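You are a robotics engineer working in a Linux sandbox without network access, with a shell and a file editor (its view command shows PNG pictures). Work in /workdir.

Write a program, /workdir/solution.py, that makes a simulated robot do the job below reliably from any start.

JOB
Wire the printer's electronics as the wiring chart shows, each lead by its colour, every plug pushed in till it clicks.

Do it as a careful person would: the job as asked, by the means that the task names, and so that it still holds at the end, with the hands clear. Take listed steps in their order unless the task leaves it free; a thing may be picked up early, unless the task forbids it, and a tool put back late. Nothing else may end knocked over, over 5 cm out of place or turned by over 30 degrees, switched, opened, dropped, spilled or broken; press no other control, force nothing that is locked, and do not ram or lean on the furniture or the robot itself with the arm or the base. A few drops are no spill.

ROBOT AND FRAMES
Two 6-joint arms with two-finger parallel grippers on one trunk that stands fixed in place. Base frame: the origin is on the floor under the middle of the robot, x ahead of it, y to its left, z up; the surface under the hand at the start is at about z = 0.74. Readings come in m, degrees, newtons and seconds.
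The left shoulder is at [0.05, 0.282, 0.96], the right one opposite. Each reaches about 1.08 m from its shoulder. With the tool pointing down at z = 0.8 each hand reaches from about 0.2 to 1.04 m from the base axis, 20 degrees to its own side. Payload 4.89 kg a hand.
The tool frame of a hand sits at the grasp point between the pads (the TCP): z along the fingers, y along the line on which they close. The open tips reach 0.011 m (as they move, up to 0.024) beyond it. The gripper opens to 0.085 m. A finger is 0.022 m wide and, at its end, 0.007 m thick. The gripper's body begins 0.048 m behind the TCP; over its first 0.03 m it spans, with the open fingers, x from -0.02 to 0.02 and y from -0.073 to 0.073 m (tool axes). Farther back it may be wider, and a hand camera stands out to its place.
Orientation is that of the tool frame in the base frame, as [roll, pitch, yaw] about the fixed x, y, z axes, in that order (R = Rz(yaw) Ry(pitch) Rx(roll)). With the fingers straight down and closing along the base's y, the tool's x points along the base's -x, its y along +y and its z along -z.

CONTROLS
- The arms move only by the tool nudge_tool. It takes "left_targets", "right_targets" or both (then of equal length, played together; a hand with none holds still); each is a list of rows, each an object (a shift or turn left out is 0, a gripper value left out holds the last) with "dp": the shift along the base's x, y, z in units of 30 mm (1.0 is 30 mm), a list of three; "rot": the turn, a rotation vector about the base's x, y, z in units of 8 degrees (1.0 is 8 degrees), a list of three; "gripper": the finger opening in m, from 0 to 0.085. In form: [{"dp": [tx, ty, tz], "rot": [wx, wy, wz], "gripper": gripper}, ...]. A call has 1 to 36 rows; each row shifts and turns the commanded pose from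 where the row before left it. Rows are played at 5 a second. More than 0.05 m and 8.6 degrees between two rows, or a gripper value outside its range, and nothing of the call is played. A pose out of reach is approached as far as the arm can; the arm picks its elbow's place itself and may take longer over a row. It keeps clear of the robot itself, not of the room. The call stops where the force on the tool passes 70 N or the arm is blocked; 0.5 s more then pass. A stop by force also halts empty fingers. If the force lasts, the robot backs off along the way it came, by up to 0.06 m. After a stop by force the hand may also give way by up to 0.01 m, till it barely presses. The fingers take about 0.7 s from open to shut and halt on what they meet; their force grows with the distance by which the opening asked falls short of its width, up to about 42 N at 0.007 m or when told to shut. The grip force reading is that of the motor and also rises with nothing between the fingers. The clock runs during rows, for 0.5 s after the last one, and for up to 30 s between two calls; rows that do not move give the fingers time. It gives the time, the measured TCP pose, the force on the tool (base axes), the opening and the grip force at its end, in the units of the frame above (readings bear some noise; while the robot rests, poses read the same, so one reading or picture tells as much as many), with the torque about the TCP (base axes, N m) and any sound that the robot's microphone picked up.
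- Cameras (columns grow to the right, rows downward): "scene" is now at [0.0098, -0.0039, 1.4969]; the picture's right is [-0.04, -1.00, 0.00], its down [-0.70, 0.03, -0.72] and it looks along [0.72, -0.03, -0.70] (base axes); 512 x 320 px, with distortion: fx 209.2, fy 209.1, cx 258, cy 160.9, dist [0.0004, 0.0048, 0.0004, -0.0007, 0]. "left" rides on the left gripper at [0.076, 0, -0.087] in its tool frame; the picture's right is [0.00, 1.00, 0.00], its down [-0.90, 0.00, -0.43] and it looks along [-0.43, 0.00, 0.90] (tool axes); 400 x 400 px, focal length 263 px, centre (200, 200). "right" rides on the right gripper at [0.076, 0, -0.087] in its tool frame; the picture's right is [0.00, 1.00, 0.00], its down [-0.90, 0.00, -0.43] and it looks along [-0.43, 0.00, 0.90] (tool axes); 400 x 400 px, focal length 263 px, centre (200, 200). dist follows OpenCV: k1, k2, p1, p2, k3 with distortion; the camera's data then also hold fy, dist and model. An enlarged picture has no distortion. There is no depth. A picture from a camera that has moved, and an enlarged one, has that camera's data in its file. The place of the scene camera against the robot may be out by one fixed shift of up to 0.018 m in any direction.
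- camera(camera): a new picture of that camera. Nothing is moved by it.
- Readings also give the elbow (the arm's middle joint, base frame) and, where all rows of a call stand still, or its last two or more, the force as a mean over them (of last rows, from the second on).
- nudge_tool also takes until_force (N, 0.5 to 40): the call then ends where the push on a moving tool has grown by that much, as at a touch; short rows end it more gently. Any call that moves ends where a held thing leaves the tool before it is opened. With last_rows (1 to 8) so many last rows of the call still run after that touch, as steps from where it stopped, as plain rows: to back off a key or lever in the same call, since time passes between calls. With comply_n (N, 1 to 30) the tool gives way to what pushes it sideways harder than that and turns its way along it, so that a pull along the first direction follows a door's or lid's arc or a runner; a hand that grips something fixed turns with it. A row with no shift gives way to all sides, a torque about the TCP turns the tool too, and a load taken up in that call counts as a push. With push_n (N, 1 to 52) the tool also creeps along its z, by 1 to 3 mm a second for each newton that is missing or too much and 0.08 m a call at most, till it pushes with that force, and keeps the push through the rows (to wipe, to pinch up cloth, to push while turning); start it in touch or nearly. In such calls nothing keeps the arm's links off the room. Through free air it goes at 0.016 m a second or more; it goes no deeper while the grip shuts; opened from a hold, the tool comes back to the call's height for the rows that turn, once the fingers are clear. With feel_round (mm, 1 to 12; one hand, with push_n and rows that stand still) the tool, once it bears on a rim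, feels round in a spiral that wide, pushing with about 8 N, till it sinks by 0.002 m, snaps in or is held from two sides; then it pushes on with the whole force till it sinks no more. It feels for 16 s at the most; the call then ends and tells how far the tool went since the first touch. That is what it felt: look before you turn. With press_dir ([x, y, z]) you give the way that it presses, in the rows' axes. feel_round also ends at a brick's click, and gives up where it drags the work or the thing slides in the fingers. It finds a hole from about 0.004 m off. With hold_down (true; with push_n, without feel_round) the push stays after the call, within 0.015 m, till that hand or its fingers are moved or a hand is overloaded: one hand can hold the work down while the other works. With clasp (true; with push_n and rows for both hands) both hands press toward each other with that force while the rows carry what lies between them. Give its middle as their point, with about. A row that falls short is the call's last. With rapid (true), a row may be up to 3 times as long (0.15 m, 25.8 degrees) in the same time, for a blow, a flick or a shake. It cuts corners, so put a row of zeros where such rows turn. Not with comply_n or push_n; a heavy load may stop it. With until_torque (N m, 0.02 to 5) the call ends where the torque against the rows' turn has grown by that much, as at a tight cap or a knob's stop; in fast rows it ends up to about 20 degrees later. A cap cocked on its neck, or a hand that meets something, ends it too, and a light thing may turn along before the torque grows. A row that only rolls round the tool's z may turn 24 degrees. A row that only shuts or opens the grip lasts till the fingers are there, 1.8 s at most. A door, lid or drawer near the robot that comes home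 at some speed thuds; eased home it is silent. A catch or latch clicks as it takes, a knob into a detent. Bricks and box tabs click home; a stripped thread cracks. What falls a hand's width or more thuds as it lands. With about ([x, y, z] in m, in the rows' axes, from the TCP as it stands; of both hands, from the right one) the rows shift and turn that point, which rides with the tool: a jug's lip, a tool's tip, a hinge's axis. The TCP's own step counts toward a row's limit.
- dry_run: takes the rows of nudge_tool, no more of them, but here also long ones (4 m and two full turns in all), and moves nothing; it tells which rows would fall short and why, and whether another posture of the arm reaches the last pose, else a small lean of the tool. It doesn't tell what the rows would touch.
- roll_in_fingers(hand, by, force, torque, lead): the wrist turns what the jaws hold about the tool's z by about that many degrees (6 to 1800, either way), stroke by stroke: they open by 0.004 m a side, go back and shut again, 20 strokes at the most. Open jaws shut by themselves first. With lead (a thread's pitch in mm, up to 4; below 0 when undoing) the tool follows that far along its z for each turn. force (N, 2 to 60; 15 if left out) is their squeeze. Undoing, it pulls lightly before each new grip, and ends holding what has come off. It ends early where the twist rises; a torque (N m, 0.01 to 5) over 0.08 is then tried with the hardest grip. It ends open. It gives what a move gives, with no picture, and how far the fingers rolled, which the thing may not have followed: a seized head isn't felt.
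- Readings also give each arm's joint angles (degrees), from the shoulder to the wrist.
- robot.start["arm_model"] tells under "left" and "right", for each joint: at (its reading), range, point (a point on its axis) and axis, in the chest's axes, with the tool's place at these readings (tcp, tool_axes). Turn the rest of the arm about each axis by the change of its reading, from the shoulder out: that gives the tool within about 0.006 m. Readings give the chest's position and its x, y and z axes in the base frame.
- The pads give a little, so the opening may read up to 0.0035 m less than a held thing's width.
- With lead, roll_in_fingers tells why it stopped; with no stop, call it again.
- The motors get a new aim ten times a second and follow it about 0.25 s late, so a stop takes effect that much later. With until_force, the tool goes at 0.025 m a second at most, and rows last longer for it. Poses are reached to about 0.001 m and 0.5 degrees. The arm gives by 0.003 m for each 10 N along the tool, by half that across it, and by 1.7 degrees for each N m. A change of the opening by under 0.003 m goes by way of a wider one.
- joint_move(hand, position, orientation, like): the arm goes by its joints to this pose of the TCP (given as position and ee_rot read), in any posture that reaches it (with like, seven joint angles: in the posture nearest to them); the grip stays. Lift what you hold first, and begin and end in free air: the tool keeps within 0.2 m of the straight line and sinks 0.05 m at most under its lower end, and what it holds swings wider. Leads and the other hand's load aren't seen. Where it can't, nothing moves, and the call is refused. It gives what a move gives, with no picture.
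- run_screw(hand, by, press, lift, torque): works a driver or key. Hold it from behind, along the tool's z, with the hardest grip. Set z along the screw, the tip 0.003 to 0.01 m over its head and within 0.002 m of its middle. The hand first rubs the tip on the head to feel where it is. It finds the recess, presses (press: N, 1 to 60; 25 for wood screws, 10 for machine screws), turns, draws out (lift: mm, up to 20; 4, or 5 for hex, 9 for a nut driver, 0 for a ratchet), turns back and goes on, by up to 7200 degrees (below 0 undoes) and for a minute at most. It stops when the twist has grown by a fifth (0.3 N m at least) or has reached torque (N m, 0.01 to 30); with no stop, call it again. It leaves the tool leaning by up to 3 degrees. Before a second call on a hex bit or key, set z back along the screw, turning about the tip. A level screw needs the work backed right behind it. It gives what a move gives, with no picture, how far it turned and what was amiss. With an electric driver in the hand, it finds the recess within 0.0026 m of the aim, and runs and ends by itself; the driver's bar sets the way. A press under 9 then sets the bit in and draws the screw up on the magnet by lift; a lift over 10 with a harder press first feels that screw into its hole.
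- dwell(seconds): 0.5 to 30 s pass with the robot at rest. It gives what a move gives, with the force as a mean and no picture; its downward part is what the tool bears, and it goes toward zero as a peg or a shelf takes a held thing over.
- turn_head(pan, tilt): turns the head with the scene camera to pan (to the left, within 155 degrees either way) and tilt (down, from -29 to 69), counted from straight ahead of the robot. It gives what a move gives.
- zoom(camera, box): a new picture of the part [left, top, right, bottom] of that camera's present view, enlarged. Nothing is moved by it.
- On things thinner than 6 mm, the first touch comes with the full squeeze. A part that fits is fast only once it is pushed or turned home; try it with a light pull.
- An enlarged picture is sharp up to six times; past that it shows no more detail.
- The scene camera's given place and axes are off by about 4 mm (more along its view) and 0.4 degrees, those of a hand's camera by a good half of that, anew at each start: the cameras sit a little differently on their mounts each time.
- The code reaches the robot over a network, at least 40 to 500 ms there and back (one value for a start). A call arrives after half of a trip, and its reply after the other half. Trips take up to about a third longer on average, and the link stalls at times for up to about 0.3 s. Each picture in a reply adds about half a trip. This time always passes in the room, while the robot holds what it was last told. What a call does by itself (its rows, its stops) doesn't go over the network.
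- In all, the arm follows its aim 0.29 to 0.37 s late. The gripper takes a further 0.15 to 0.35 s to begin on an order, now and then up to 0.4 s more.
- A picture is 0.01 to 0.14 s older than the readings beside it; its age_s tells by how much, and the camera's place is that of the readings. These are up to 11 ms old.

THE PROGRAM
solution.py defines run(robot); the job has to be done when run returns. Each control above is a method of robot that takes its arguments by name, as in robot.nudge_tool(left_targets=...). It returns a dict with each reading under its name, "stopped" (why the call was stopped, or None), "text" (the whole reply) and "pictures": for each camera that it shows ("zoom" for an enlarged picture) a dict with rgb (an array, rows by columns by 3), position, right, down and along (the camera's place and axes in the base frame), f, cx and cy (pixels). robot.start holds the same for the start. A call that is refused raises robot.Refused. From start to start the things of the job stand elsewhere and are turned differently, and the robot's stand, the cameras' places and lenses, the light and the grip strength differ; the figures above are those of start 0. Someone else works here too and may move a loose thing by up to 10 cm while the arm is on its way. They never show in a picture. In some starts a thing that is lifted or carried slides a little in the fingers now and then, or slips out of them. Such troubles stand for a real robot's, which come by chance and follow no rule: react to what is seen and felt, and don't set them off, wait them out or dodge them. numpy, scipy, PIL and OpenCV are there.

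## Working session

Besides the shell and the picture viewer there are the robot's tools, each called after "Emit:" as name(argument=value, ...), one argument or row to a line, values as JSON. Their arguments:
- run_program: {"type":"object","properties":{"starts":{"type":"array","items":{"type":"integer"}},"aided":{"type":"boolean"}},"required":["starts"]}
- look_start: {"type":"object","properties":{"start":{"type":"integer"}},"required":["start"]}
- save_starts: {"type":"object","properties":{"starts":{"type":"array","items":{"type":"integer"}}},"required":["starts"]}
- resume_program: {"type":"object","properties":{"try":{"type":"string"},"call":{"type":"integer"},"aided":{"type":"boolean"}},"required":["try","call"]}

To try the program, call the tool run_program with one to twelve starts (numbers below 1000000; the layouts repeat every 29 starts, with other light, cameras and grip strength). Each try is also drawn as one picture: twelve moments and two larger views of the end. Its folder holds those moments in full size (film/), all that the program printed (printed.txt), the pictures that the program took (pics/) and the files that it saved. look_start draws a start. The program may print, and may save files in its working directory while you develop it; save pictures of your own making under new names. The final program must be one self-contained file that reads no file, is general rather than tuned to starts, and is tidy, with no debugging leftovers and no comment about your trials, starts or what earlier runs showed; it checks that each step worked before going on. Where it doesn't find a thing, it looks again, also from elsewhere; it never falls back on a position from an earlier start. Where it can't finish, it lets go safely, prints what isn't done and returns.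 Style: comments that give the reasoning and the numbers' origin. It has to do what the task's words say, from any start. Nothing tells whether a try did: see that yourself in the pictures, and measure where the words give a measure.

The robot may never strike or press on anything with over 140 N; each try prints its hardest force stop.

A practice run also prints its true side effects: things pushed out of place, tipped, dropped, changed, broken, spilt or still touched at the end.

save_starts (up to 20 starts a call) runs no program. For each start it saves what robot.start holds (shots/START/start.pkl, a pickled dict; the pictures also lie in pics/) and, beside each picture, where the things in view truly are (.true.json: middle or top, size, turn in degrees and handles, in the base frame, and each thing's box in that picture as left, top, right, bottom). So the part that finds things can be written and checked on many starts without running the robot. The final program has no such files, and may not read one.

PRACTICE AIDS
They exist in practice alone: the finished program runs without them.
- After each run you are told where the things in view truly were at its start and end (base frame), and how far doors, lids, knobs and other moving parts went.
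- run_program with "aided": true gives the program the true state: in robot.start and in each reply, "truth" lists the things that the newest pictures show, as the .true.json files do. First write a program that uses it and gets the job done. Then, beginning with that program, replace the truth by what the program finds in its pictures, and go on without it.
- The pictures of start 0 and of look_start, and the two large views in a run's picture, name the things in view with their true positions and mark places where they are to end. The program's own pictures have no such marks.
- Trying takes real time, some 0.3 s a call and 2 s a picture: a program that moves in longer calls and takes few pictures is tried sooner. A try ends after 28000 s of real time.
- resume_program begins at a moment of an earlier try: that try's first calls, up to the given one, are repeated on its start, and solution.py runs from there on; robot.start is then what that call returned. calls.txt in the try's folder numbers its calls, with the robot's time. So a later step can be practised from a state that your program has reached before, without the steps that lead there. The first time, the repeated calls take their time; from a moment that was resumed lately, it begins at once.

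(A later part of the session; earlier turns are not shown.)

View /workdir/pics/z.png

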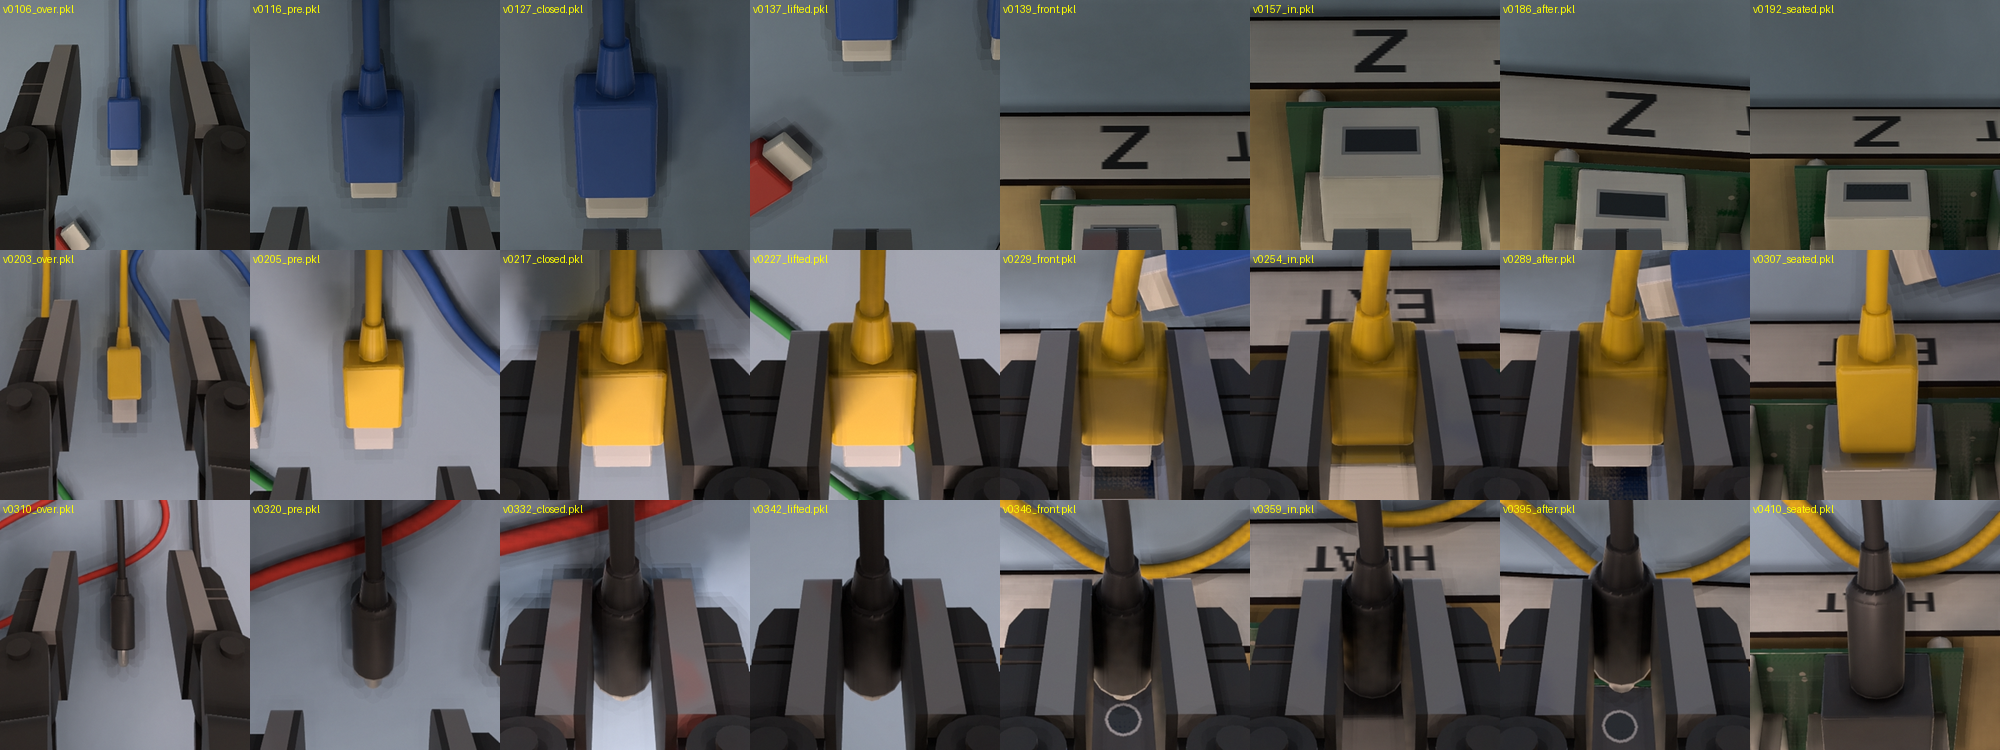

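```bash
cd /workdir/dev; ls -la; cat p1_base.py
```

```text
total 80
drwxr-xr-x 2 agent agent  4096 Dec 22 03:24 .
drwxr-xr-x 7 agent agent  4096 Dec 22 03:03 ..
-rw-r--r-- 1 agent agent    37 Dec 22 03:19 col.py
-rw-r--r-- 1 agent agent  1204 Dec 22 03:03 exp1.py
-rw-r--r-- 1 agent agent  1200 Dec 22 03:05 exp2.py
-rw-r--r-- 1 agent agent  1259 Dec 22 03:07 exp3.py
-rw-r--r-- 1 agent agent  1942 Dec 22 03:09 exp4.py
-rw-r--r-- 1 agent agent  1254 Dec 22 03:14 exp5.py
-rw-r--r-- 1 agent agent   404 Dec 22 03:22 exp6.py
-rw-r--r-- 1 agent agent  3737 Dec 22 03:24 exp7.py
-rw-r--r-- 1 agent agent  2243 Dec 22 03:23 fitmodel.py
-rwxr-xr-x 1 agent agent    50 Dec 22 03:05 last.sh
-rw-r--r-- 1 agent agent  3820 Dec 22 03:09 lib0.py
-rw-r--r-- 1 agent agent 12883 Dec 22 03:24 p1_base.py
-rw-r--r-- 1 agent agent  7185 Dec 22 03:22 p2_board.py
-rw-r--r-- 1 agent agent  1658 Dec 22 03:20 util.py
import cv2
import numpy as np
from scipy import ndimage
from scipy.optimize import least_squares
from scipy.spatial.transform import Rotation
import pickle, time  #DBG
np.set_printoptions(precision=4, suppress=True, linewidth=200)  #DBG
LOG = None  #DBG
def log(*a):  #DBG
    global LOG  #DBG
    if LOG is None: LOG = open("log.txt", "w")  #DBG
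    print(*a, file=LOG); LOG.flush()  #DBG
def keep(name, obj):  #DBG
    pickle.dump(obj, open(name + ".pkl", "wb"))  #DBG

TABLE = 0.74
HANDS = ("left", "right")
SIDE = {"left": 1, "right": -1}
UP = np.array([0.0, 0.0, 1.0])

# The board's frame: origin in the mouth of the controller's middle socket, x into the
# sockets, y to the left.  Its dimensions were triangulated with the hand cameras.
MOUTH_HEIGHT = 0.044
SOCKET_Y = {"Y MOTOR": 0.300, "RELAY": 0.235, "X MOTOR": 0.170, "HEAT": 0.080, "Y": 0.040,
            "X": 0.0, "EXT": -0.040, "Z": -0.080, "Z MOTOR": -0.170, "EXTRUDER": -0.255}
WHITE_SOCKETS = ("Y MOTOR", "X MOTOR", "Y", "X", "Z", "Z MOTOR")
CHART = {"red": ("X", "X MOTOR"), "green": ("Y", "Y MOTOR"), "blue": ("Z", "Z MOTOR"),
         "yellow": ("EXT", "EXTRUDER"), "black": ("HEAT", "RELAY")}


# ---------------------------------------------------------------- geometry

def about(axis, degrees):
    return Rotation.from_euler(axis, degrees, degrees=True).as_matrix()


def frame(yaw, pitch=0.0, roll=0.0):
    """Axes that point along yaw, nose up by pitch, rolled about their own x."""
    return about("z", yaw) @ about("y", -pitch) @ about("x", roll)


def angles(axes):
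    """The yaw, pitch and roll from which frame() builds these axes."""
    roll, down, yaw = Rotation.from_matrix(axes).as_euler("xyz", degrees=True)
    return np.array([yaw, -down, roll])


def wrap(degrees):
    return (degrees + 180.0) % 360.0 - 180.0


class Pose:
    """A place and axes in the base frame; a * b is the pose b given in a's axes."""

    def __init__(self, place, axes=None):
        self.place = np.array(place, float)
        self.axes = np.eye(3) if axes is None else axes

    def __mul__(self, other):
        return Pose(self.at(other.place), self.axes @ other.axes)

    def inverse(self):
        return Pose(-self.place @ self.axes, self.axes.T)

    def at(self, points):
        return self.place + np.asarray(points, float) @ self.axes.T

    def local(self, points):
        return (np.asarray(points, float) - self.place) @ self.axes

    def shifted(self, by):
        return Pose(self.place + by, self.axes)

    @property
    def yaw(self):
        return angles(self.axes)[0]
    def __repr__(self):  #DBG
        return "[%.4f %.4f %.4f | %.1f %.1f %.1f]" % (*self.place, *angles(self.axes))  #DBG


# A hand's Pose has x forward (away from its camera), z up the fingers and y on the closing
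# line, so that frame(0) is "fingers down, camera towards the robot".
TOOL_AXES = np.diag([-1.0, 1.0, -1.0])


# ---------------------------------------------------------------- pictures

class View:
    """A picture with its camera's pose (x right, y down, z along the view)."""

    def __init__(self, picture):
        self.rgb = picture["rgb"]
        self.given = Pose(picture["position"],
                          np.array([picture["right"], picture["down"], picture["along"]]).T)
        self.pose = self.given
        self.f = picture["f"]
        # The given centre counts from the pixels' corner, OpenCV from their middle.
        self.centre = np.array([picture["cx"], picture["cy"]]) - 0.5

    def correct(self, error):
        """Applies a camera's mounting error: a shift (m) and a turn (rad) in its own axes."""
        self.pose = self.given * Pose(error[:3], Rotation.from_rotvec(error[3:]).as_matrix())
        return self

    def project(self, points):
        q = self.pose.local(points)
        return self.centre + self.f * q[..., :2] / np.maximum(q[..., 2:], 1e-3)

    def shows(self, points, margin=0):
        uv = self.project(points)
        return np.all((uv >= margin) & (uv < np.array(self.rgb.shape[1::-1]) - 1 - margin), -1)

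    def box_round(self, points):
        """The zoom box that holds these points, at most six times enlarged."""
        size = np.array(self.rgb.shape[1::-1], float)
        uv = np.clip(self.project(points), 0, size)
        half = size / 2 * np.clip((np.ptp(uv, axis=0) / size).max(), 1 / 6, 1)
        middle = np.clip((uv.min(0) + uv.max(0)) / 2, half, size - half)
        return [int(round(v)) for v in (*(middle - half), *(middle + half))]

    def flatten(self, origin, column_step, row_step, size, image=None):
        """The picture laid on a plane: pixel (c, r) shows origin + c * column_step + r * row_step."""
        lens = np.array([[self.f, 0, self.centre[0]], [0, self.f, self.centre[1]], [0, 0, 1]])
        plane = np.array([column_step, row_step, origin - self.pose.place]).T
        return cv2.warpPerspective(self.rgb if image is None else image,
                                   lens @ self.pose.axes.T @ plane, size,
                                   flags=cv2.INTER_LINEAR | cv2.WARP_INVERSE_MAP)


def tint(rgb):
    """Log red/green, log blue/green and log brightness: light and colour cast only add to these."""
    logs = np.log(np.asarray(rgb, np.float32) + 4)
    return np.stack([logs[..., 0] - logs[..., 1], logs[..., 2] - logs[..., 1], logs.mean(-1)], -1)


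def box_corners(low, high):
    return np.array([[x, y, z] for x in (low[0], high[0]) for y in (low[1], high[1])
                     for z in (low[2], high[2])])


# ---------------------------------------------------------------- the robot

def arm_posture(hand, pose):
    """How far the arm is stretched (1 = straight) and the last joint's angle, for a hand pose.

    The lengths are those of robot.start["arm_model"]."""
    first_joint = np.array([0.06, 0.42 * SIDE[hand], 0.96])
    wrist = pose.at([0, 0, 0.142]) - first_joint
    bearing = np.arctan2(wrist[1], wrist[0]) + SIDE[hand] * np.arcsin(
        min(1.0, 0.134 / np.hypot(wrist[0], wrist[1])))
    across = np.array([-np.sin(bearing), np.cos(bearing), 0])
    link = np.cross(across, pose.axes[:, 2])
    link /= np.linalg.norm(link)
    span = wrist + 0.1 * (pose.axes[:, 2] - link)
    stretch = np.linalg.norm(span - (span @ across) * across) / 0.817
    return stretch, np.degrees(np.arctan2(-link @ pose.axes[:, 1], link @ pose.axes[:, 0]))


def reachable(hand, pose):
    stretch, last_joint = arm_posture(hand, pose)
    return 0.3 < stretch < 0.985 and abs(last_joint) < 168


class Robot:
    """The robot's controls in terms of poses, with the latest readings."""

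    def __init__(self, robot):
        self.robot = robot
        self.readings = dict(robot.start)
        self.sounds = []
        self.errors = {camera: np.zeros(6) for camera in ("scene", *HANDS)}
        self.whole = {camera: View(p) for camera, p in robot.start["pictures"].items()}
        self.mounts = {hand: self.pose(hand).inverse() * self.whole[hand].given for hand in HANDS}
        self.count = 0  #DBG

    def pose(self, hand):
        tool = Rotation.from_euler("xyz", self.readings[hand + "_ee_rot"], degrees=True)
        return Pose(self.readings[hand + "_position"], tool.as_matrix() @ TOOL_AXES)

    def opening(self, hand):
        return self.readings[hand + "_opening"]

    def force(self, hand):
        return np.array(self.readings[hand + "_wrist_force"])

    def play(self, hand, rows, **options):
        """Plays rows, 36 to a call.  Returns why it stopped early, or None."""
        for first in range(0, len(rows), 36):
            reply = self.robot.nudge_tool(**{hand + "_targets": rows[first:first + 36]}, **options)
            self.readings.update(reply)
            self.sounds += [line[6:] for line in reply["text"].splitlines() if line.startswith("heard:")]
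            self.count += 1  #DBG
            log("   #%d t=%.1f" % (self.count, reply["t"]), hand, len(rows), self.pose(hand), "F", self.force(hand), "open", self.opening(hand), options or "", [l[:110] for l in reply["text"].split("\n") if not l.startswith(("left_", "right_", "t:", "chest", "head", "left j", "right j"))] or "")  #DBG
            if reply["stopped"]:
                return reply["stopped"]
        return None

    def move(self, hand, *goals, step=0.04, opening=None, **options):
        """Moves through the goal poses on straight lines, by at most step (m) and 8 degrees a row."""
        rows, last = [], self.pose(hand)
        for goal in goals:
            begin = angles(last.axes)
            change = wrap(angles(goal.axes) - begin)
            # The last joint ends at 175 degrees either way, so it may have to go the long way round.
            joint_change = arm_posture(hand, goal)[1] - arm_posture(hand, last)[1]
            change[0] += 360 * round((joint_change - change[0]) / 360)
            shift = goal.place - last.place
            turn = np.hypot(abs(change[0]) + abs(change[2]) / 2, np.hypot(change[1], change[2]))
            count = max(1, int(np.ceil(max(np.linalg.norm(shift) / step, turn / 8))))
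            for i in range(count):
                turned = frame(*(begin + change * (i + 1) / count)) @ frame(*(begin + change * i / count)).T
                rows.append({"dp": list(shift / count / 0.03),
                             "rot": list(Rotation.from_matrix(turned).as_rotvec(degrees=True) / 8)})
            last = goal
        if opening is not None:
            rows[0]["gripper"] = opening
        return self.play(hand, rows + [{"dp": [0, 0, 0]}], **options)

    def settle(self, hand, goal, axes=np.eye(3), tolerance=0.0005):
        """Works off what is left of the way to the goal along the given axes (rows).

        The arm follows in steps of about 1 mm, so the later corrections are damped."""
        for gain in (1.0, 0.7, 0.6, 0.6, 0.5):
            now = self.pose(hand)
            shift = goal.place - now.place
            turn = Rotation.from_matrix(goal.axes @ now.axes.T).as_rotvec(degrees=True)
            if np.abs(axes @ shift).max() < tolerance and np.linalg.norm(turn) < 0.6:
                break
            if np.linalg.norm(shift) > 0.02 or np.linalg.norm(turn) > 5:
                return False
            self.play(hand, [{"dp": list(gain * shift / 0.03), "rot": list(gain * turn / 8)}])
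        return np.linalg.norm(goal.place - self.pose(hand).place) < 0.003

    def grip(self, hand, opening):
        """Sets the fingers and waits for them; they may take 0.75 s to begin."""
        self.play(hand, [{"gripper": opening}, {"dp": [0, 0, 0]}, {"dp": [0, 0, 0]}])
        return self.opening(hand)

    def picture(self, camera, points, tag=""):
        """An enlarged picture of the part of the camera's view that holds these points."""
        whole = self.whole[camera]
        if camera != "scene":
            whole.given = self.pose(camera) * self.mounts[camera]
        box = whole.correct(self.errors[camera]).box_round(points)
        for _ in range(4):
            # A picture is older than the place given with it, so it counts only if the hand stood still.
            reply = self.robot.zoom(camera=camera, box=box)
            view = View(reply["pictures"]["zoom"]).correct(self.errors[camera])
            if camera == "scene" or np.linalg.norm(view.given.place - whole.given.place) < 0.00035:
                break
            self.count += 1; log("   #%d moving" % self.count, (view.given.place - whole.given.place) * 1000)  #DBG
            self.readings.update(self.robot.dwell(seconds=0.5))
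            self.count += 1  #DBG
            whole.given = self.pose(camera) * self.mounts[camera]
        self.readings.update(reply)  #DBG
        self.count += 1  #DBG
        log("   #%d picture" % self.count, camera, tag, box)  #DBG
        keep("v%04d_%s" % (self.count, tag), dict(picture=reply["pictures"]["zoom"], camera=camera, error=self.errors[camera], tool=None if camera == "scene" else (self.pose(camera).place, self.pose(camera).axes), truth=reply.get("truth")))  #DBG
        return view

    def aim(self, hand, target, yaw, slope, distance, lead=0.0):
        """The hand pose whose camera sees target from that distance, looking down by slope.

        lead turns the fingers away from the target, so that they cover less of its surroundings."""
        camera = self.mounts[hand]
        camera_slope = np.degrees(np.arcsin(-camera.axes[2, 2]))
        axes = frame(yaw, camera_slope - slope + lead)
        return Pose(target - distance * frame(yaw, -slope)[:, 0] - axes @ camera.place, axes)

    def park(self, hand):
        """Lifts the hand and swings it out of the scene camera's view and the other hand's way."""
        home = Pose([0.50, 0.40 * SIDE[hand], 1.16], frame(0))
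        now = self.pose(hand)
        if np.linalg.norm(now.place - home.place) > 0.05:
            self.move(hand, now.shifted(UP * max(0, 0.88 - now.place[2])), home, step=0.048)
```

```bash
cd /workdir/dev; cat p2_board.py; cat exp7.py; cat util.py; cat fitmodel.py | head -60; cat last.sh
```

```text
# ---------------------------------------------------------------- the board

def spot_board(bot):
    """The board's rough pose from the scene camera, by its plywood and three circuit boards."""
    level, cell = TABLE + 0.025, 0.004
    view = bot.picture("scene", box_corners([0.55, -0.6, level], [1.2, 0.75, level]), "board")
    table = np.median(tint(view.flatten(np.array([0.5, -0.3, TABLE]), [0, 0.01, 0], [0.01, 0, 0],
                                        (60, 25))).reshape(-1, 3), 0)
    red_green, blue_green, _ = np.moveaxis(tint(view.rgb) - table, -1, 0)
    masks = np.stack([(blue_green < -0.3) & (red_green > 0.1) & (red_green < 0.6),
                      (blue_green < -0.3) & (red_green < -0.15),
                      red_green > 0.7,
                      blue_green > 0.2], -1).astype(np.float32)
    # Plywood, green, red and blue board as (x from, x to, y from, y to) in the board's frame.
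    patches = [(0.0, 0.11, -0.345, 0.345), (0.005, 0.11, -0.102, 0.102),
               (0.005, 0.092, -0.300, -0.212), (0.005, 0.092, 0.206, 0.268)]
    x, y = np.meshgrid(np.arange(-0.02, 0.13, cell), np.arange(-0.37, 0.37, cell), indexing="ij")
    model = np.stack([(x >= a) & (x <= b) & (y >= c) & (y <= d) for a, b, c, d in patches], -1)
    model[..., 0] &= ~model[..., 1:].any(-1)
    best = (0.0, None)
    for yaw in range(-20, 21):
        area = Pose([0.85, 0.05, level], frame(yaw))
        corner = np.array([-0.35, -0.8, 0])
        flat = view.flatten(area.at(corner), area.axes[:, 1] * cell, area.axes[:, 0] * cell, (400, 175), masks)
        _, score, _, (column, row) = cv2.minMaxLoc(
            cv2.matchTemplate(flat, model.astype(np.float32), cv2.TM_CCOEFF_NORMED))
        if score > best[0]:
            place = area.at(corner + [row * cell + 0.02, column * cell + 0.37, 0])
            best = score, Pose([place[0], place[1], TABLE + MOUTH_HEIGHT], area.axes)
    log("spot_board", best)  #DBG
    return best[1] if best[0] > 0.4 else None


def mouth_in(view, mouth, slack):
    """The pixel of a white socket's dark mouth (13.6 x 6 mm) within slack of its pose, or None."""
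    cell = 0.00025
    y, z = np.meshgrid(np.arange(-40, 41) * cell, np.arange(-26, 27) * cell)
    blur = max(0.0006, 0.5 * np.linalg.norm(mouth.place - view.pose.place) / view.f) / cell
    model = ndimage.gaussian_filter(((abs(y) > 0.0068) | (abs(z) > 0.003)).astype(np.float32), blur)
    reach = int(slack / cell)
    flat = view.flatten(mouth.at([0, -(40 + reach) * cell, -(26 + reach) * cell]), mouth.axes[:, 1] * cell,
                        mouth.axes[:, 2] * cell, (81 + 2 * reach, 53 + 2 * reach))
    flat = ndimage.gaussian_filter(flat.mean(-1, dtype=np.float32), 0.0004 / cell)
    scores = cv2.matchTemplate(flat, model, cv2.TM_CCOEFF_NORMED)
    _, score, _, (column, row) = cv2.minMaxLoc(scores)
    if score < 0.8 or not (0 < column < 2 * reach and 0 < row < 2 * reach):
        return None
    peak = [(a - c) / (2 * (a - 2 * b + c))
            for a, b, c in (scores[row, column - 1:column + 2], scores[row - 1:row + 2, column])]
    return view.project(mouth.at([0, (column + peak[0] - reach) * cell, (row + peak[1] - reach) * cell]))


def socket_pose(board, name):
    return board * Pose([0, SOCKET_Y[name], 0])


def fit_board(board, views, errors, slack):
    """Fits the board's pose and the cameras' mounting errors to the mouths seen in the views.

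    Returns the board, the errors and how many mouths each camera contributed."""
    cameras = list(errors)
    sightings = []
    for camera, view in views:
        view.correct(errors[camera])
        mouths = {name: socket_pose(board, name) for name in WHITE_SOCKETS}
        found = {name: mouth_in(view, mouth, slack) for name, mouth in mouths.items()
                 if view.shows(mouth.at([[0, 0.012, 0], [0, -0.012, 0]]), 4).all()}
        found = {name: pixel for name, pixel in found.items() if pixel is not None}
        if found:
            sightings.append((camera, view, np.array([[0, SOCKET_Y[name], 0] for name in found]),
                              np.array(list(found.values()))))
    # The task states how far the mounts may be off; the scene camera has an extra fixed shift.
    spread = np.concatenate([[0.01] * 3 + [0.007] * 3 if camera == "scene" else
                             [0.002, 0.002, 0.003] + [0.004] * 3 for camera in cameras])

    def unpack(v):
        return Pose(v[:3], frame(v[3])), dict(zip(cameras, (v[4:] * spread).reshape(-1, 6)))

    def misfit(v):
        pose, trial = unpack(v)
        parts = [[(v[2] - TABLE - MOUTH_HEIGHT) / 0.0005], v[4:] / 2]
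        for camera, view, points, pixels in sightings:
            # The hands' places are read to 0.1 mm; a scene camera pixel spans about 1 mm.
            noise = 0.0004 if camera == "scene" else 0.0001
            depth = view.correct(trial[camera]).pose.local(pose.at(points))[:, 2:]
            parts.append(((view.project(pose.at(points)) - pixels) * depth / view.f / noise / 2).ravel())
        return np.concatenate(parts)

    begin = np.concatenate([board.place, [board.yaw], np.concatenate(list(errors.values())) / spread])
    fit = least_squares(misfit, begin, loss="soft_l1", x_scale=[1e-3] * 3 + [0.1] + [1] * len(spread))
    counts = {camera: sum(len(s[2]) for s in sightings if s[0] == camera) for camera in cameras}
    log("fit_board", unpack(fit.x)[0], counts, "rms", np.sqrt(np.mean(fit.fun[19:] ** 2)), "max", np.abs(fit.fun[19:]).max(), {c: np.round(np.r_[e[:3] * 1000, np.degrees(e[3:])], 2) for c, e in unpack(fit.x)[1].items()})  #DBG
    return *unpack(fit.x), counts


def measure_board(bot):
    """Finds the board to about 0.3 mm and calibrates the cameras on it.  None if it isn't found."""
    board = spot_board(bot)
    if board is None:
        return None
    views = [("scene", bot.picture("scene", board.at(box_corners([0, y - 0.17, 0], [0, y + 0.17, 0])), "cal"))
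             for y in (-0.07, 0.19)]
    board, bot.errors, _ = fit_board(board, views, bot.errors, 0.012)
    for hand in HANDS:
        # A mounting error turns with the hand while the board stays, so views from very
        # different directions tell the two apart.
        y = 0.10 if hand == "left" else -0.07
        for yaw, slope, distance in ((-40, 50, 0.25), (0, 62, 0.24), (40, 45, 0.25), (0, 22, 0.22)):
            poses = [bot.aim(hand, board.at([0, y + SIDE[hand] * aside, 0]), board.yaw + yaw, slope, distance, 10)
                     for aside in np.arange(0, 0.2, 0.02)]
            pose = next((pose for pose in poses if reachable(hand, pose)), None)
            if pose is not None:
                bot.move(hand, pose, step=0.048, opening=0.085)
                middle = board.local(pose.at(bot.mounts[hand].place))[1] + distance * np.sin(np.radians(yaw)) * np.cos(np.radians(slope))
                views.append((hand, bot.picture(hand, board.at([[0, middle - 0.13, 0], [0, middle + 0.13, 0]]), "cal")))
        bot.park(hand)
    keep("calviews", (board.place, board.axes))  #DBG
    for slack in (0.016, 0.003):
        board, bot.errors, counts = fit_board(board, views, bot.errors, slack)
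    return board if min(counts.values()) >= 5 else None
TIP={"red":0.008,"green":0.008,"blue":0.008,"yellow":0.011,"black":0.0095}
def true_plugs(truth,colour):
    out=[]
    for t in (truth["things"] if isinstance(truth,dict) else truth):
        if t["name"]==colour+" plug":
            p=Pose(t["centre"],frame(t["yaw"]+90)); out.append(p.shifted(p.axes[:,0]*(0.005-TIP[colour]/2)))
    return out
def grasp_pose(plug,tilt):
    return plug*Pose([-0.002,0,-0.0052+0.011*abs(np.sin(np.radians(tilt)))],frame(0,tilt))*Pose([0,0,0.0242])
def run(robot):
    bot=Robot(robot)
    T=robot.start["truth"]
    for h in HANDS: bot.park(h)
    board=measure_board(bot)
    # gripper outline
    P=Pose([0.6,0.1,0.92],frame(-90))
    bot.move("left",P,opening=0.016)
    bot.move("right",bot.aim("right",P.at([0,0,0.03]),90,5,0.35))
    for g in (0.016,0.028):
        bot.grip("left",g); log("grip pose",bot.pose("left"))
        bot.picture("right",P.at(box_corners([0,-.08,-.03],[0,.08,.12])),"gripper")
    P=Pose([0.6,0.1,0.92],frame(0)); bot.move("left",P)
    bot.picture("right",P.at(box_corners([-.1,0,-.03],[0.06,0,.15])),"gripper")
    bot.park("right")
    for colour,h,name,k in (("blue","right","Z",0),("yellow","left","EXT",1),("black","left","HEAT",1)):
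        plug=true_plugs(T,colour)[k]
        log("PLUG",colour,plug)
        G=grasp_pose(plug,20)
        log(arm_posture(h,G))
        bot.move(h,bot.aim(h,plug.place,plug.yaw,80,0.22,-15),opening=0.028)
        bot.picture(h,plug.at(box_corners([-.06,-.06,0],[.06,.06,0])),"over")
        bot.move(h,G.shifted(UP*0.04))
        bot.picture(h,plug.at(box_corners([-.03,-.03,0],[.03,.03,0])),"pre")
        bot.move(h,G.shifted(UP*0.003),step=0.015); bot.settle(h,G)
        bot.grip(h,0)
        held=bot.pose(h).inverse()*plug
        held=Pose([held.place[0],0,held.place[2]],frame(0,-20))
        near=lambda:(bot.pose(h)*held).at(box_corners([-.025,-.012,-.01],[.025,.012,.01]))
        bot.picture(h,near(),"closed")
        bot.move(h,bot.pose(h).shifted(UP*0.06),step=0.02)
        bot.picture(h,near(),"lifted")
        S=socket_pose(board,name); L=0.012+TIP[colour]
        at=lambda x,y=0,z=0,pitch=0,yaw=0:S*Pose([x,y,z],frame(yaw,pitch))*Pose([-L,0,0])*held.inverse()
        tip=lambda:np.round(S.local((bot.pose(h)*held).at([L,0,0]))*1000,1)
        bot.move(h,at(-0.05,0,0.02),at(-0.012),step=0.025)
        bot.picture(h,near(),"front")
        for pitch,yaw in ((0,0),(5,0),(-5,0),(10,0),(-10,0),(0,5)):
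            bot.move(h,at(-0.003,pitch=pitch,yaw=yaw)); bot.settle(h,at(-0.003,pitch=pitch,yaw=yaw))
            t0=tip(); bot.sounds=[]
            if pitch==0 and yaw==0:
                for i in range(11):
                    bot.play(h,[{"dp":list(S.axes[:,0]*0.002/0.03)}]+[{"dp":[0,0,0]}]*2)
                    log("PUSH",tip(),bot.force(h),bot.sounds)
                    if bot.force(h)[0]<-22: break
                bot.picture(h,near(),"in")
            else:
                bot.play(h,[{"dp":list(S.axes[:,0]*0.002/0.03)}]*14,until_force=20)
            log("RESULT",colour,pitch,yaw,t0,tip(),angles(bot.pose(h).axes).round(1),bot.force(h),bot.sounds)
            bot.play(h,[{"dp":list(-S.axes[:,0]*0.002/0.03)}]*13,until_force=35)
            log("  out",tip(),bot.force(h),bot.sounds)
        bot.picture(h,near(),"after")
        bot.move(h,at(-0.003)); bot.settle(h,at(-0.003))
        bot.play(h,[{"dp":list(S.axes[:,0]*0.002/0.03)}]*14,until_force=20)
        log("FINAL",tip(),bot.force(h),bot.sounds)
        bot.grip(h,0.024)
        bot.move(h,bot.pose(h).shifted(UP*0.05),step=0.02)
        bot.picture(h,S.at(box_corners([-.04,-.02,-.01],[.01,.02,.01])),"seated")
        bot.park(h)
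    bot.picture("scene",board.at(box_corners([-0.35,-0.35,-0.04],[0.02,0.35,-0.04])),"survey")
import numpy as np, cv2, json, glob, pickle
from PIL import Image, ImageDraw
np.set_printoptions(precision=4,suppress=True,linewidth=200)
def load(f):
    p={k:(np.array(v) if isinstance(v,list) else v) for k,v in json.load(open(f.replace('.png','.json'))).items()}
    p['rgb']=np.array(Image.open(f).convert('RGB')); return p
def ray(p,u,v):
    return p['along']+p['right']*(u-p['cx'])/p['f']+p['down']*(v-p['cy'])/p['f']
def hit(p,u,v,z):
    r=ray(p,u,v); return p['position']+r*(z-p['position'][2])/r[2]
def proj(p,X):
    d=np.asarray(X,float)-p["position"]; z=d@p["along"]
    return np.stack([p["cx"]+p["f"]*(d@p["right"])/z,p["cy"]+p["f"]*(d@p["down"])/z],-1)
def sheet(ims,out,cols=4,size=None,labels=None):
    ims=[Image.fromarray(i) if isinstance(i,np.ndarray) else (Image.open(i) if isinstance(i,str) else i) for i in ims]
    if size: ims=[i.resize((int(i.size[0]*size/max(i.size)),int(i.size[1]*size/max(i.size))),Image.LANCZOS) for i in ims]
    w=max(i.size[0] for i in ims); h=max(i.size[1] for i in ims)
    W=Image.new('RGB',(w*min(cols,len(ims)),h*((len(ims)+cols-1)//cols)))
    for k,i in enumerate(ims):
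        W.paste(i,(w*(k%cols),h*(k//cols)))
        ImageDraw.Draw(W).text((w*(k%cols)+3,h*(k//cols)+3),str(labels[k] if labels else k),fill=(255,255,0))
    W.save(out)
def warp(p,origin,ex,ey,shape):
    """image whose pixel (col,row) shows origin+col*ex+row*ey"""
    K=np.array([[p['f'],0,p['cx']-0.5],[0,p['f'],p['cy']-0.5],[0,0,1]])
    H=K@np.array([p['right'],p['down'],p['along']])@np.c_[ex,ey,np.array(origin)-p['position']]
    return cv2.warpPerspective(p['rgb'],H,shape,flags=cv2.INTER_LINEAR|cv2.WARP_INVERSE_MAP)
import sys,glob,pickle,os
os.chdir('/tmp')
exec(open('/workdir/dev/p1_base.py').read()); exec(open('/workdir/dev/p2_board.py').read())
def loadv(f):
    d=pickle.load(open(f,'rb')); v=View(d['picture']).correct(d['error']); v.d=d; return v
S=[]
for k,d in enumerate(sys.argv[1:]):
    views=[loadv(f) for f in sorted(glob.glob(d+'/v*_cal.pkl'))]
    views=[(v.d['camera'],v) for v in views]
    board=Pose(*pickle.load(open(d+'/calviews.pkl','rb'))); errors={c:np.zeros(6) for c in('scene','left','right')}
    errors['scene']=views[-1][1].d['error']*0
    for s in(0.016,0.004): board,errors,c=fit_board(board,views,errors,s)
    obs=[]
    for cam,v in views:
        v.correct(errors[cam])
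        for n in WHITE_SOCKETS:
            m=socket_pose(board,n)
            if v.shows(m.at([[0,.012,0],[0,-.012,0]]),4).all():
                px=mouth_in(v,m,0.004)
                if px is not None: obs.append((cam,v,n,px))
    S.append((board,errors,obs))
names=[n for n in WHITE_SOCKETS if n!='X']
def unp(v):
    off={n:v[3*i:3*i+3] for i,n in enumerate(names)}; off['X']=np.zeros(3); v=v[15:]
    return off,[(Pose(w[:3],frame(w[3])),dict(zip(('scene','left','right'),w[4:].reshape(3,6)))) for w in v.reshape(-1,22)]
def res(v,pr=False):
    off,B=unp(v); r=[]
    for (b,e),(_,_,obs) in zip(B,S):
        r+=[e['scene']/np.r_[[.01]*3,[.007]*3],e['left']/np.r_[.002,.002,.003,[.004]*3],e['right']/np.r_[.002,.002,.003,[.004]*3],[(b.place[2]-B[0][0].place[2])/0.00005]]
        for cam,vw,n,px in obs:
            X=b.at(np.array([0,SOCKET_Y[n],0])+off[n]); vw.correct(e[cam])
            q=(vw.project(X)-px)*vw.pose.local(X)[2]/vw.f
            r.append(q/(0.0003 if cam=='scene' else 0.0001))
            if pr and cam!='scene' and np.abs(q).max()>0.00025: print(cam,n,np.round(q*1000,2),np.round(angles(vw.d['tool'][1])))
    return np.concatenate(r)
v0=np.concatenate([np.zeros(15)]+[np.r_[b.place,b.yaw,e['scene'],e['left'],e['right']] for b,e,_ in S])
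f=least_squares(res,v0,x_scale='jac',loss='soft_l1')
off,B=unp(f.x); res(f.x,True)
for n in names: print(n,np.round((off[n]+[0,SOCKET_Y[n],0])*1000,2))
for b,e in B: print(b,{c:np.round(np.r_[x[:3]*1000,np.degrees(x[3:])],2) for c,x in e.items()})
print(np.sqrt(np.mean(f.fun**2)))
#!/bin/bash
ls -d /workdir/runs/* | tail -${1:-1}
```

```bash
cd /workdir/runs/011_start0; ls; sed -n 1,60p log.txt | cut -c1-220
```

```text
calls.txt
calviews.pkl
film
film.png
log.txt
pics
printed.txt
solution.py
v0003_board.pkl
v0004_cal.pkl
v0005_cal.pkl
v0007_cal.pkl
v0017_cal.pkl
v0027_cal.pkl
v0037_cal.pkl
v0048_cal.pkl
v0050_cal.pkl
v0060_cal.pkl
v0062_cal.pkl
v0075_gripper.pkl
v0085_gripper.pkl
v0095_gripper.pkl
v0106_over.pkl
v0116_pre.pkl
v0127_closed.pkl
v0137_lifted.pkl
v0139_front.pkl
v0157_in.pkl
v0186_after.pkl
v0192_seated.pkl
v0203_over.pkl
v0205_pre.pkl
v0217_closed.pkl
v0227_lifted.pkl
v0229_front.pkl
v0254_in.pkl
v0289_after.pkl
v0307_seated.pkl
v0310_over.pkl
v0320_pre.pkl
v0332_closed.pkl
v0342_lifted.pkl
v0346_front.pkl
v0359_in.pkl
v0395_after.pkl
v0410_seated.pkl
v0412_survey.pkl
   #1 t=1.9 left 6 [0.5011 0.4008 1.1605 | 0.0 -0.0 -0.1] F [-0.2  0.3  0. ] open 0.0853  
   #2 t=4.2 right 8 [0.5009 -0.3993 1.1603 | 0.0 -0.0 0.1] F [-0.4  0.4  0.4] open 0.085  
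   #3 picture scene board [72, 58, 389, 256]
spot_board (0.6392328143119812, [0.8800 0.0880 0.7840 | 0.0 -0.0 0.0])
   #4 picture scene cal [204, 116, 289, 170]
   #5 picture scene cal [155, 118, 240, 171]
fit_board [0.8825 0.0859 0.7840 | 0.2 -0.0 0.0] {'scene': 8, 'left': 0, 'right': 0} rms 0.1340557963918464 max 0.3258490217876681 {'scene': array([ 0.  , -0.94, -0.92,  0.04,  0.05, -0.05]), 'left': array([ 0.,  0., -0.,
   #6 t=8.1 left 11 [0.8357 0.2218 0.9267 | -39.8 24.4 -0.0] F [-0.3  0.  -0.2] open 0.0853  
   #7 picture left cal [118, 25, 345, 251]
   #8 t=10.4 left 7 [0.8648 0.1848 0.9263 | 0.2 12.8 0.0] F [0.3 0.6 0.2] open 0.0853  
   #9 moving [0.4012 0.3257 0.3678]
   #11 moving [0.2012 0.3257 0.3678]
   #13 moving [0.2012 0.4257 0.3678]
   #15 moving [0.2012 0.3257 0.4678]
   #17 picture left cal [55, 5, 347, 296]
   #18 t=17.7 left 7 [0.8307 0.1423 0.9236 | 39.8 29.6 -0.1] F [ 0.7 -0.6  0.3] open 0.0853  
   #19 moving [0.3387 0.4363 0.1601]
   #21 moving [0.3269 0.2661 0.2601]
   #23 moving [0.2269 0.2661 0.2601]
   #25 moving [0.3269 0.2661 0.2601]
   #27 picture left cal [54, 18, 284, 248]
   #28 t=24.9 left 7 [0.7935 0.1861 0.8725 | -0.3 52.4 0.4] F [-0.1 -0.4  0.1] open 0.0853  
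   #29 moving [ 0.3743 -0.0943  0.2692]
   #31 moving [ 0.2742 -0.247   0.3686]
   #33 moving [ 0.2742 -0.247   0.3686]
   #35 moving [ 0.3742 -0.147   0.3686]
   #37 picture left cal [42, 0, 357, 315]
   #38 t=33.2 left 12 [0.4996 0.4005 1.1598 | 0.4 0.2 -0.2] F [0.3 0.  0.1] open 0.0853  
   #39 t=36.7 right 14 [0.8367 0.0553 0.9247 | -40.0 24.5 0.1] F [-0.2 -0.1  0.5] open 0.085  
   #40 moving [ 0.7609 -0.2462  0.138 ]
   #42 moving [ 0.958  -0.1291 -0.36  ]
   #44 moving [ 1.058  -0.1291 -0.46  ]
   #46 moving [ 1.058  -0.1291 -0.46  ]
   #48 picture right cal [116, 27, 342, 253]
   #49 t=44.0 right 7 [0.8643 0.0151 0.9303 | 0.3 12.5 0.0] F [0.9 0.  0.3] open 0.085  
   #50 picture right cal [58, 6, 345, 293]
   #51 t=46.5 right 7 [0.8300 -0.0280 0.9218 | 40.5 29.9 -0.3] F [ 0.   0.7 -0.1] open 0.085  
   #52 moving [-0.3266 -0.3173  0.0894]
   #54 moving [-0.3266 -0.5173  0.0894]
   #56 moving [-0.2266 -0.5173  0.0894]
   #58 moving [-0.2266 -0.5173  0.0894]
   #60 picture right cal [54, 18, 284, 248]
   #61 t=53.8 right 7 [0.7935 0.0160 0.8714 | -0.2 52.3 0.3] F [0.3 0.9 0.2] open 0.085  
   #62 picture right cal [43, 0, 358, 315]
   #63 t=57.7 right 15 [0.5002 -0.3988 1.1600 | 0.0 0.1 -0.1] F [-0.1 -0.2  0.1] open 0.085  
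fit_board [0.8746 0.0793 0.7842 | -0.0 -0.0 0.0] {'scene': 8, 'left': 11, 'right': 14} rms 0.856060127470871 max 3.535070449880823 {'scene': array([ 4.43,  2.56, -6.7 , -0.07,  0.16,  0.09]), 'left': array([-1.24, -1.44,
fit_board [0.8747 0.0791 0.7843 | 0.0 -0.0 0.0] {'scene': 8, 'left': 11, 'right': 15} rms 0.8723797136092938 max 2.642787595917151 {'scene': array([ 4.83,  2.44, -6.77, -0.06,  0.16,  0.06]), 'left': array([-1.59, -1.39,
   #64 t=61.3 left 13 [0.5995 0.0999 0.9194 | -90.1 -0.1 0.0] F [-0.7  0.7  0.3] open 0.0156  
   #65 t=65.0 right 15 [0.5991 -0.1358 1.0018 | 90.0 59.6 -0.0] F [-0.5 -0.2 -0.2] open 0.085  
   #66 t=66.4 left 3 [0.5993 0.1004 0.9197 | -90.1 -0.0 0.0] F [-0.4  0.2  0.7] open 0.0156  
grip pose [0.5993 0.1004 0.9197 | -90.1 -0.0 0.0]
   #67 moving [-0.7    -1.1351 -0.1651]
   #69 moving [-0.7    -1.1351 -0.1651]
   #71 moving [-0.7    -1.1351 -0.1651]
   #73 moving [-0.7    -1.1351 -0.1651]
   #75 picture right gripper [138, 151, 260, 273]
   #76 t=73.4 left 3 [0.5993 0.1004 0.9197 | -90.1 -0.0 0.0] F [-0.8 -0.7  0.2] open 0.028  
grip pose [0.5993 0.1004 0.9197 | -90.1 -0.0 0.0]
   #77 moving [-0.7    -1.1351 -0.1651]
   #79 moving [-0.7    -1.1351 -0.1651]
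```

```bash
cd /workdir/runs/011_start0; grep -n "PLUG" log.txt; awk '/PLUG blue/{f=1} f{print; n++} n>32{exit}' log.txt | cut -c1-260
```

```text
71:PLUG blue [0.8093 0.0560 0.7460 | -74.0 -0.0 0.0]
177:PLUG yellow [0.7322 0.1964 0.7460 | -116.0 -0.0 0.0]
294:PLUG black [0.6449 -0.0988 0.7460 | 118.0 -0.0 0.0]
PLUG blue [0.8093 0.0560 0.7460 | -74.0 -0.0 0.0]
(np.float64(0.9844808075630823), np.float64(-102.21225075757565))
   #97 t=95.3 right 18 [0.8044 0.0756 0.8480 | -73.8 -30.5 -0.1] F [0.  0.7 0.7] open 0.028  
   #98 moving [ 1.2436 -0.4844  0.4977]
   #100 moving [ 1.49   -0.6427  0.1991]
   #102 moving [ 1.49   -0.6427  0.1991]
   #104 moving [ 1.49   -0.6427  0.1991]
   #106 picture right over [123, 200, 275, 353]
   #107 t=102.6 right 8 [0.8068 0.0676 0.8146 | -73.8 12.2 0.3] F [ 0.3 -0.4  0.3] open 0.028  ['right hand out of reach, approached as far as the arm can: row 7 (row 7: the arm would meet the other arm; sho']
   #108 moving [ 1.3458 -0.2714 -0.0328]
   #110 moving [ 1.3458 -0.2714 -0.0328]
   #112 moving [ 1.3458 -0.2714 -0.0328]
   #114 moving [ 1.3458 -0.2714 -0.0328]
   #116 picture right pre [147, 143, 249, 245]
   #117 t=108.7 right 4 [0.8069 0.0676 0.8146 | -73.8 12.2 0.3] F [ 0.  -0.1 -0.8] open 0.028  ['right hand out of reach, approached as far as the arm can: row 1 (row 1: the arm would meet the other arm; sho']
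   #118 t=110.5 right 3 [0.8069 0.0676 0.8146 | -73.8 12.2 0.3] F [ 0.2 -0.4  0.5] open 0.0  
   #119 moving [ 1.3458 -0.2714 -0.0328]
   #121 moving [ 1.3458 -0.2714 -0.0328]
   #123 moving [ 1.4458 -0.2714 -0.0328]
   #125 moving [ 1.3458 -0.2714 -0.0328]
   #127 picture right closed [162, 158, 238, 233]
   #128 t=117.3 right 5 [0.8071 0.0666 0.8751 | -73.9 12.2 0.3] F [ 0.2 -0.1  0.9] open 0.0  
   #129 moving [ 1.0924 -0.2184 -0.0328]
   #131 moving [ 1.2458 -0.0714  0.0672]
   #133 moving [ 1.2458 -0.0714  0.0672]
   #135 moving [ 1.2458 -0.0714  0.0672]
   #137 picture right lifted [162, 158, 238, 233]
   #138 t=125.8 right 13 [0.8220 -0.0004 0.8496 | -0.1 19.9 -0.1] F [0.8 0.  0.2] open 0.0  
   #139 picture right front [162, 158, 238, 233]
   #140 t=127.1 right 2 [0.8301 -0.0015 0.8504 | -0.2 19.9 -0.1] F [ 0.4  0.4 -1.2] open 0.0  
   #141 t=128.1 right 1 [0.8310 -0.0003 0.8516 | 0.3 20.5 -0.1] F [-0.3 -0.1 -0.2] open 0.0  
   #142 t=129.0 right 1 [0.8310 -0.0003 0.8505 | 0.3 19.9 -0.1] F [-0.3 -0.2  0.7] open 0.0  
   #143 t=129.9 right 1 [0.8311 -0.0015 0.8506 | -0.3 20.0 0.4] F [ 0.6 -0.3 -0.1] open 0.0  
```

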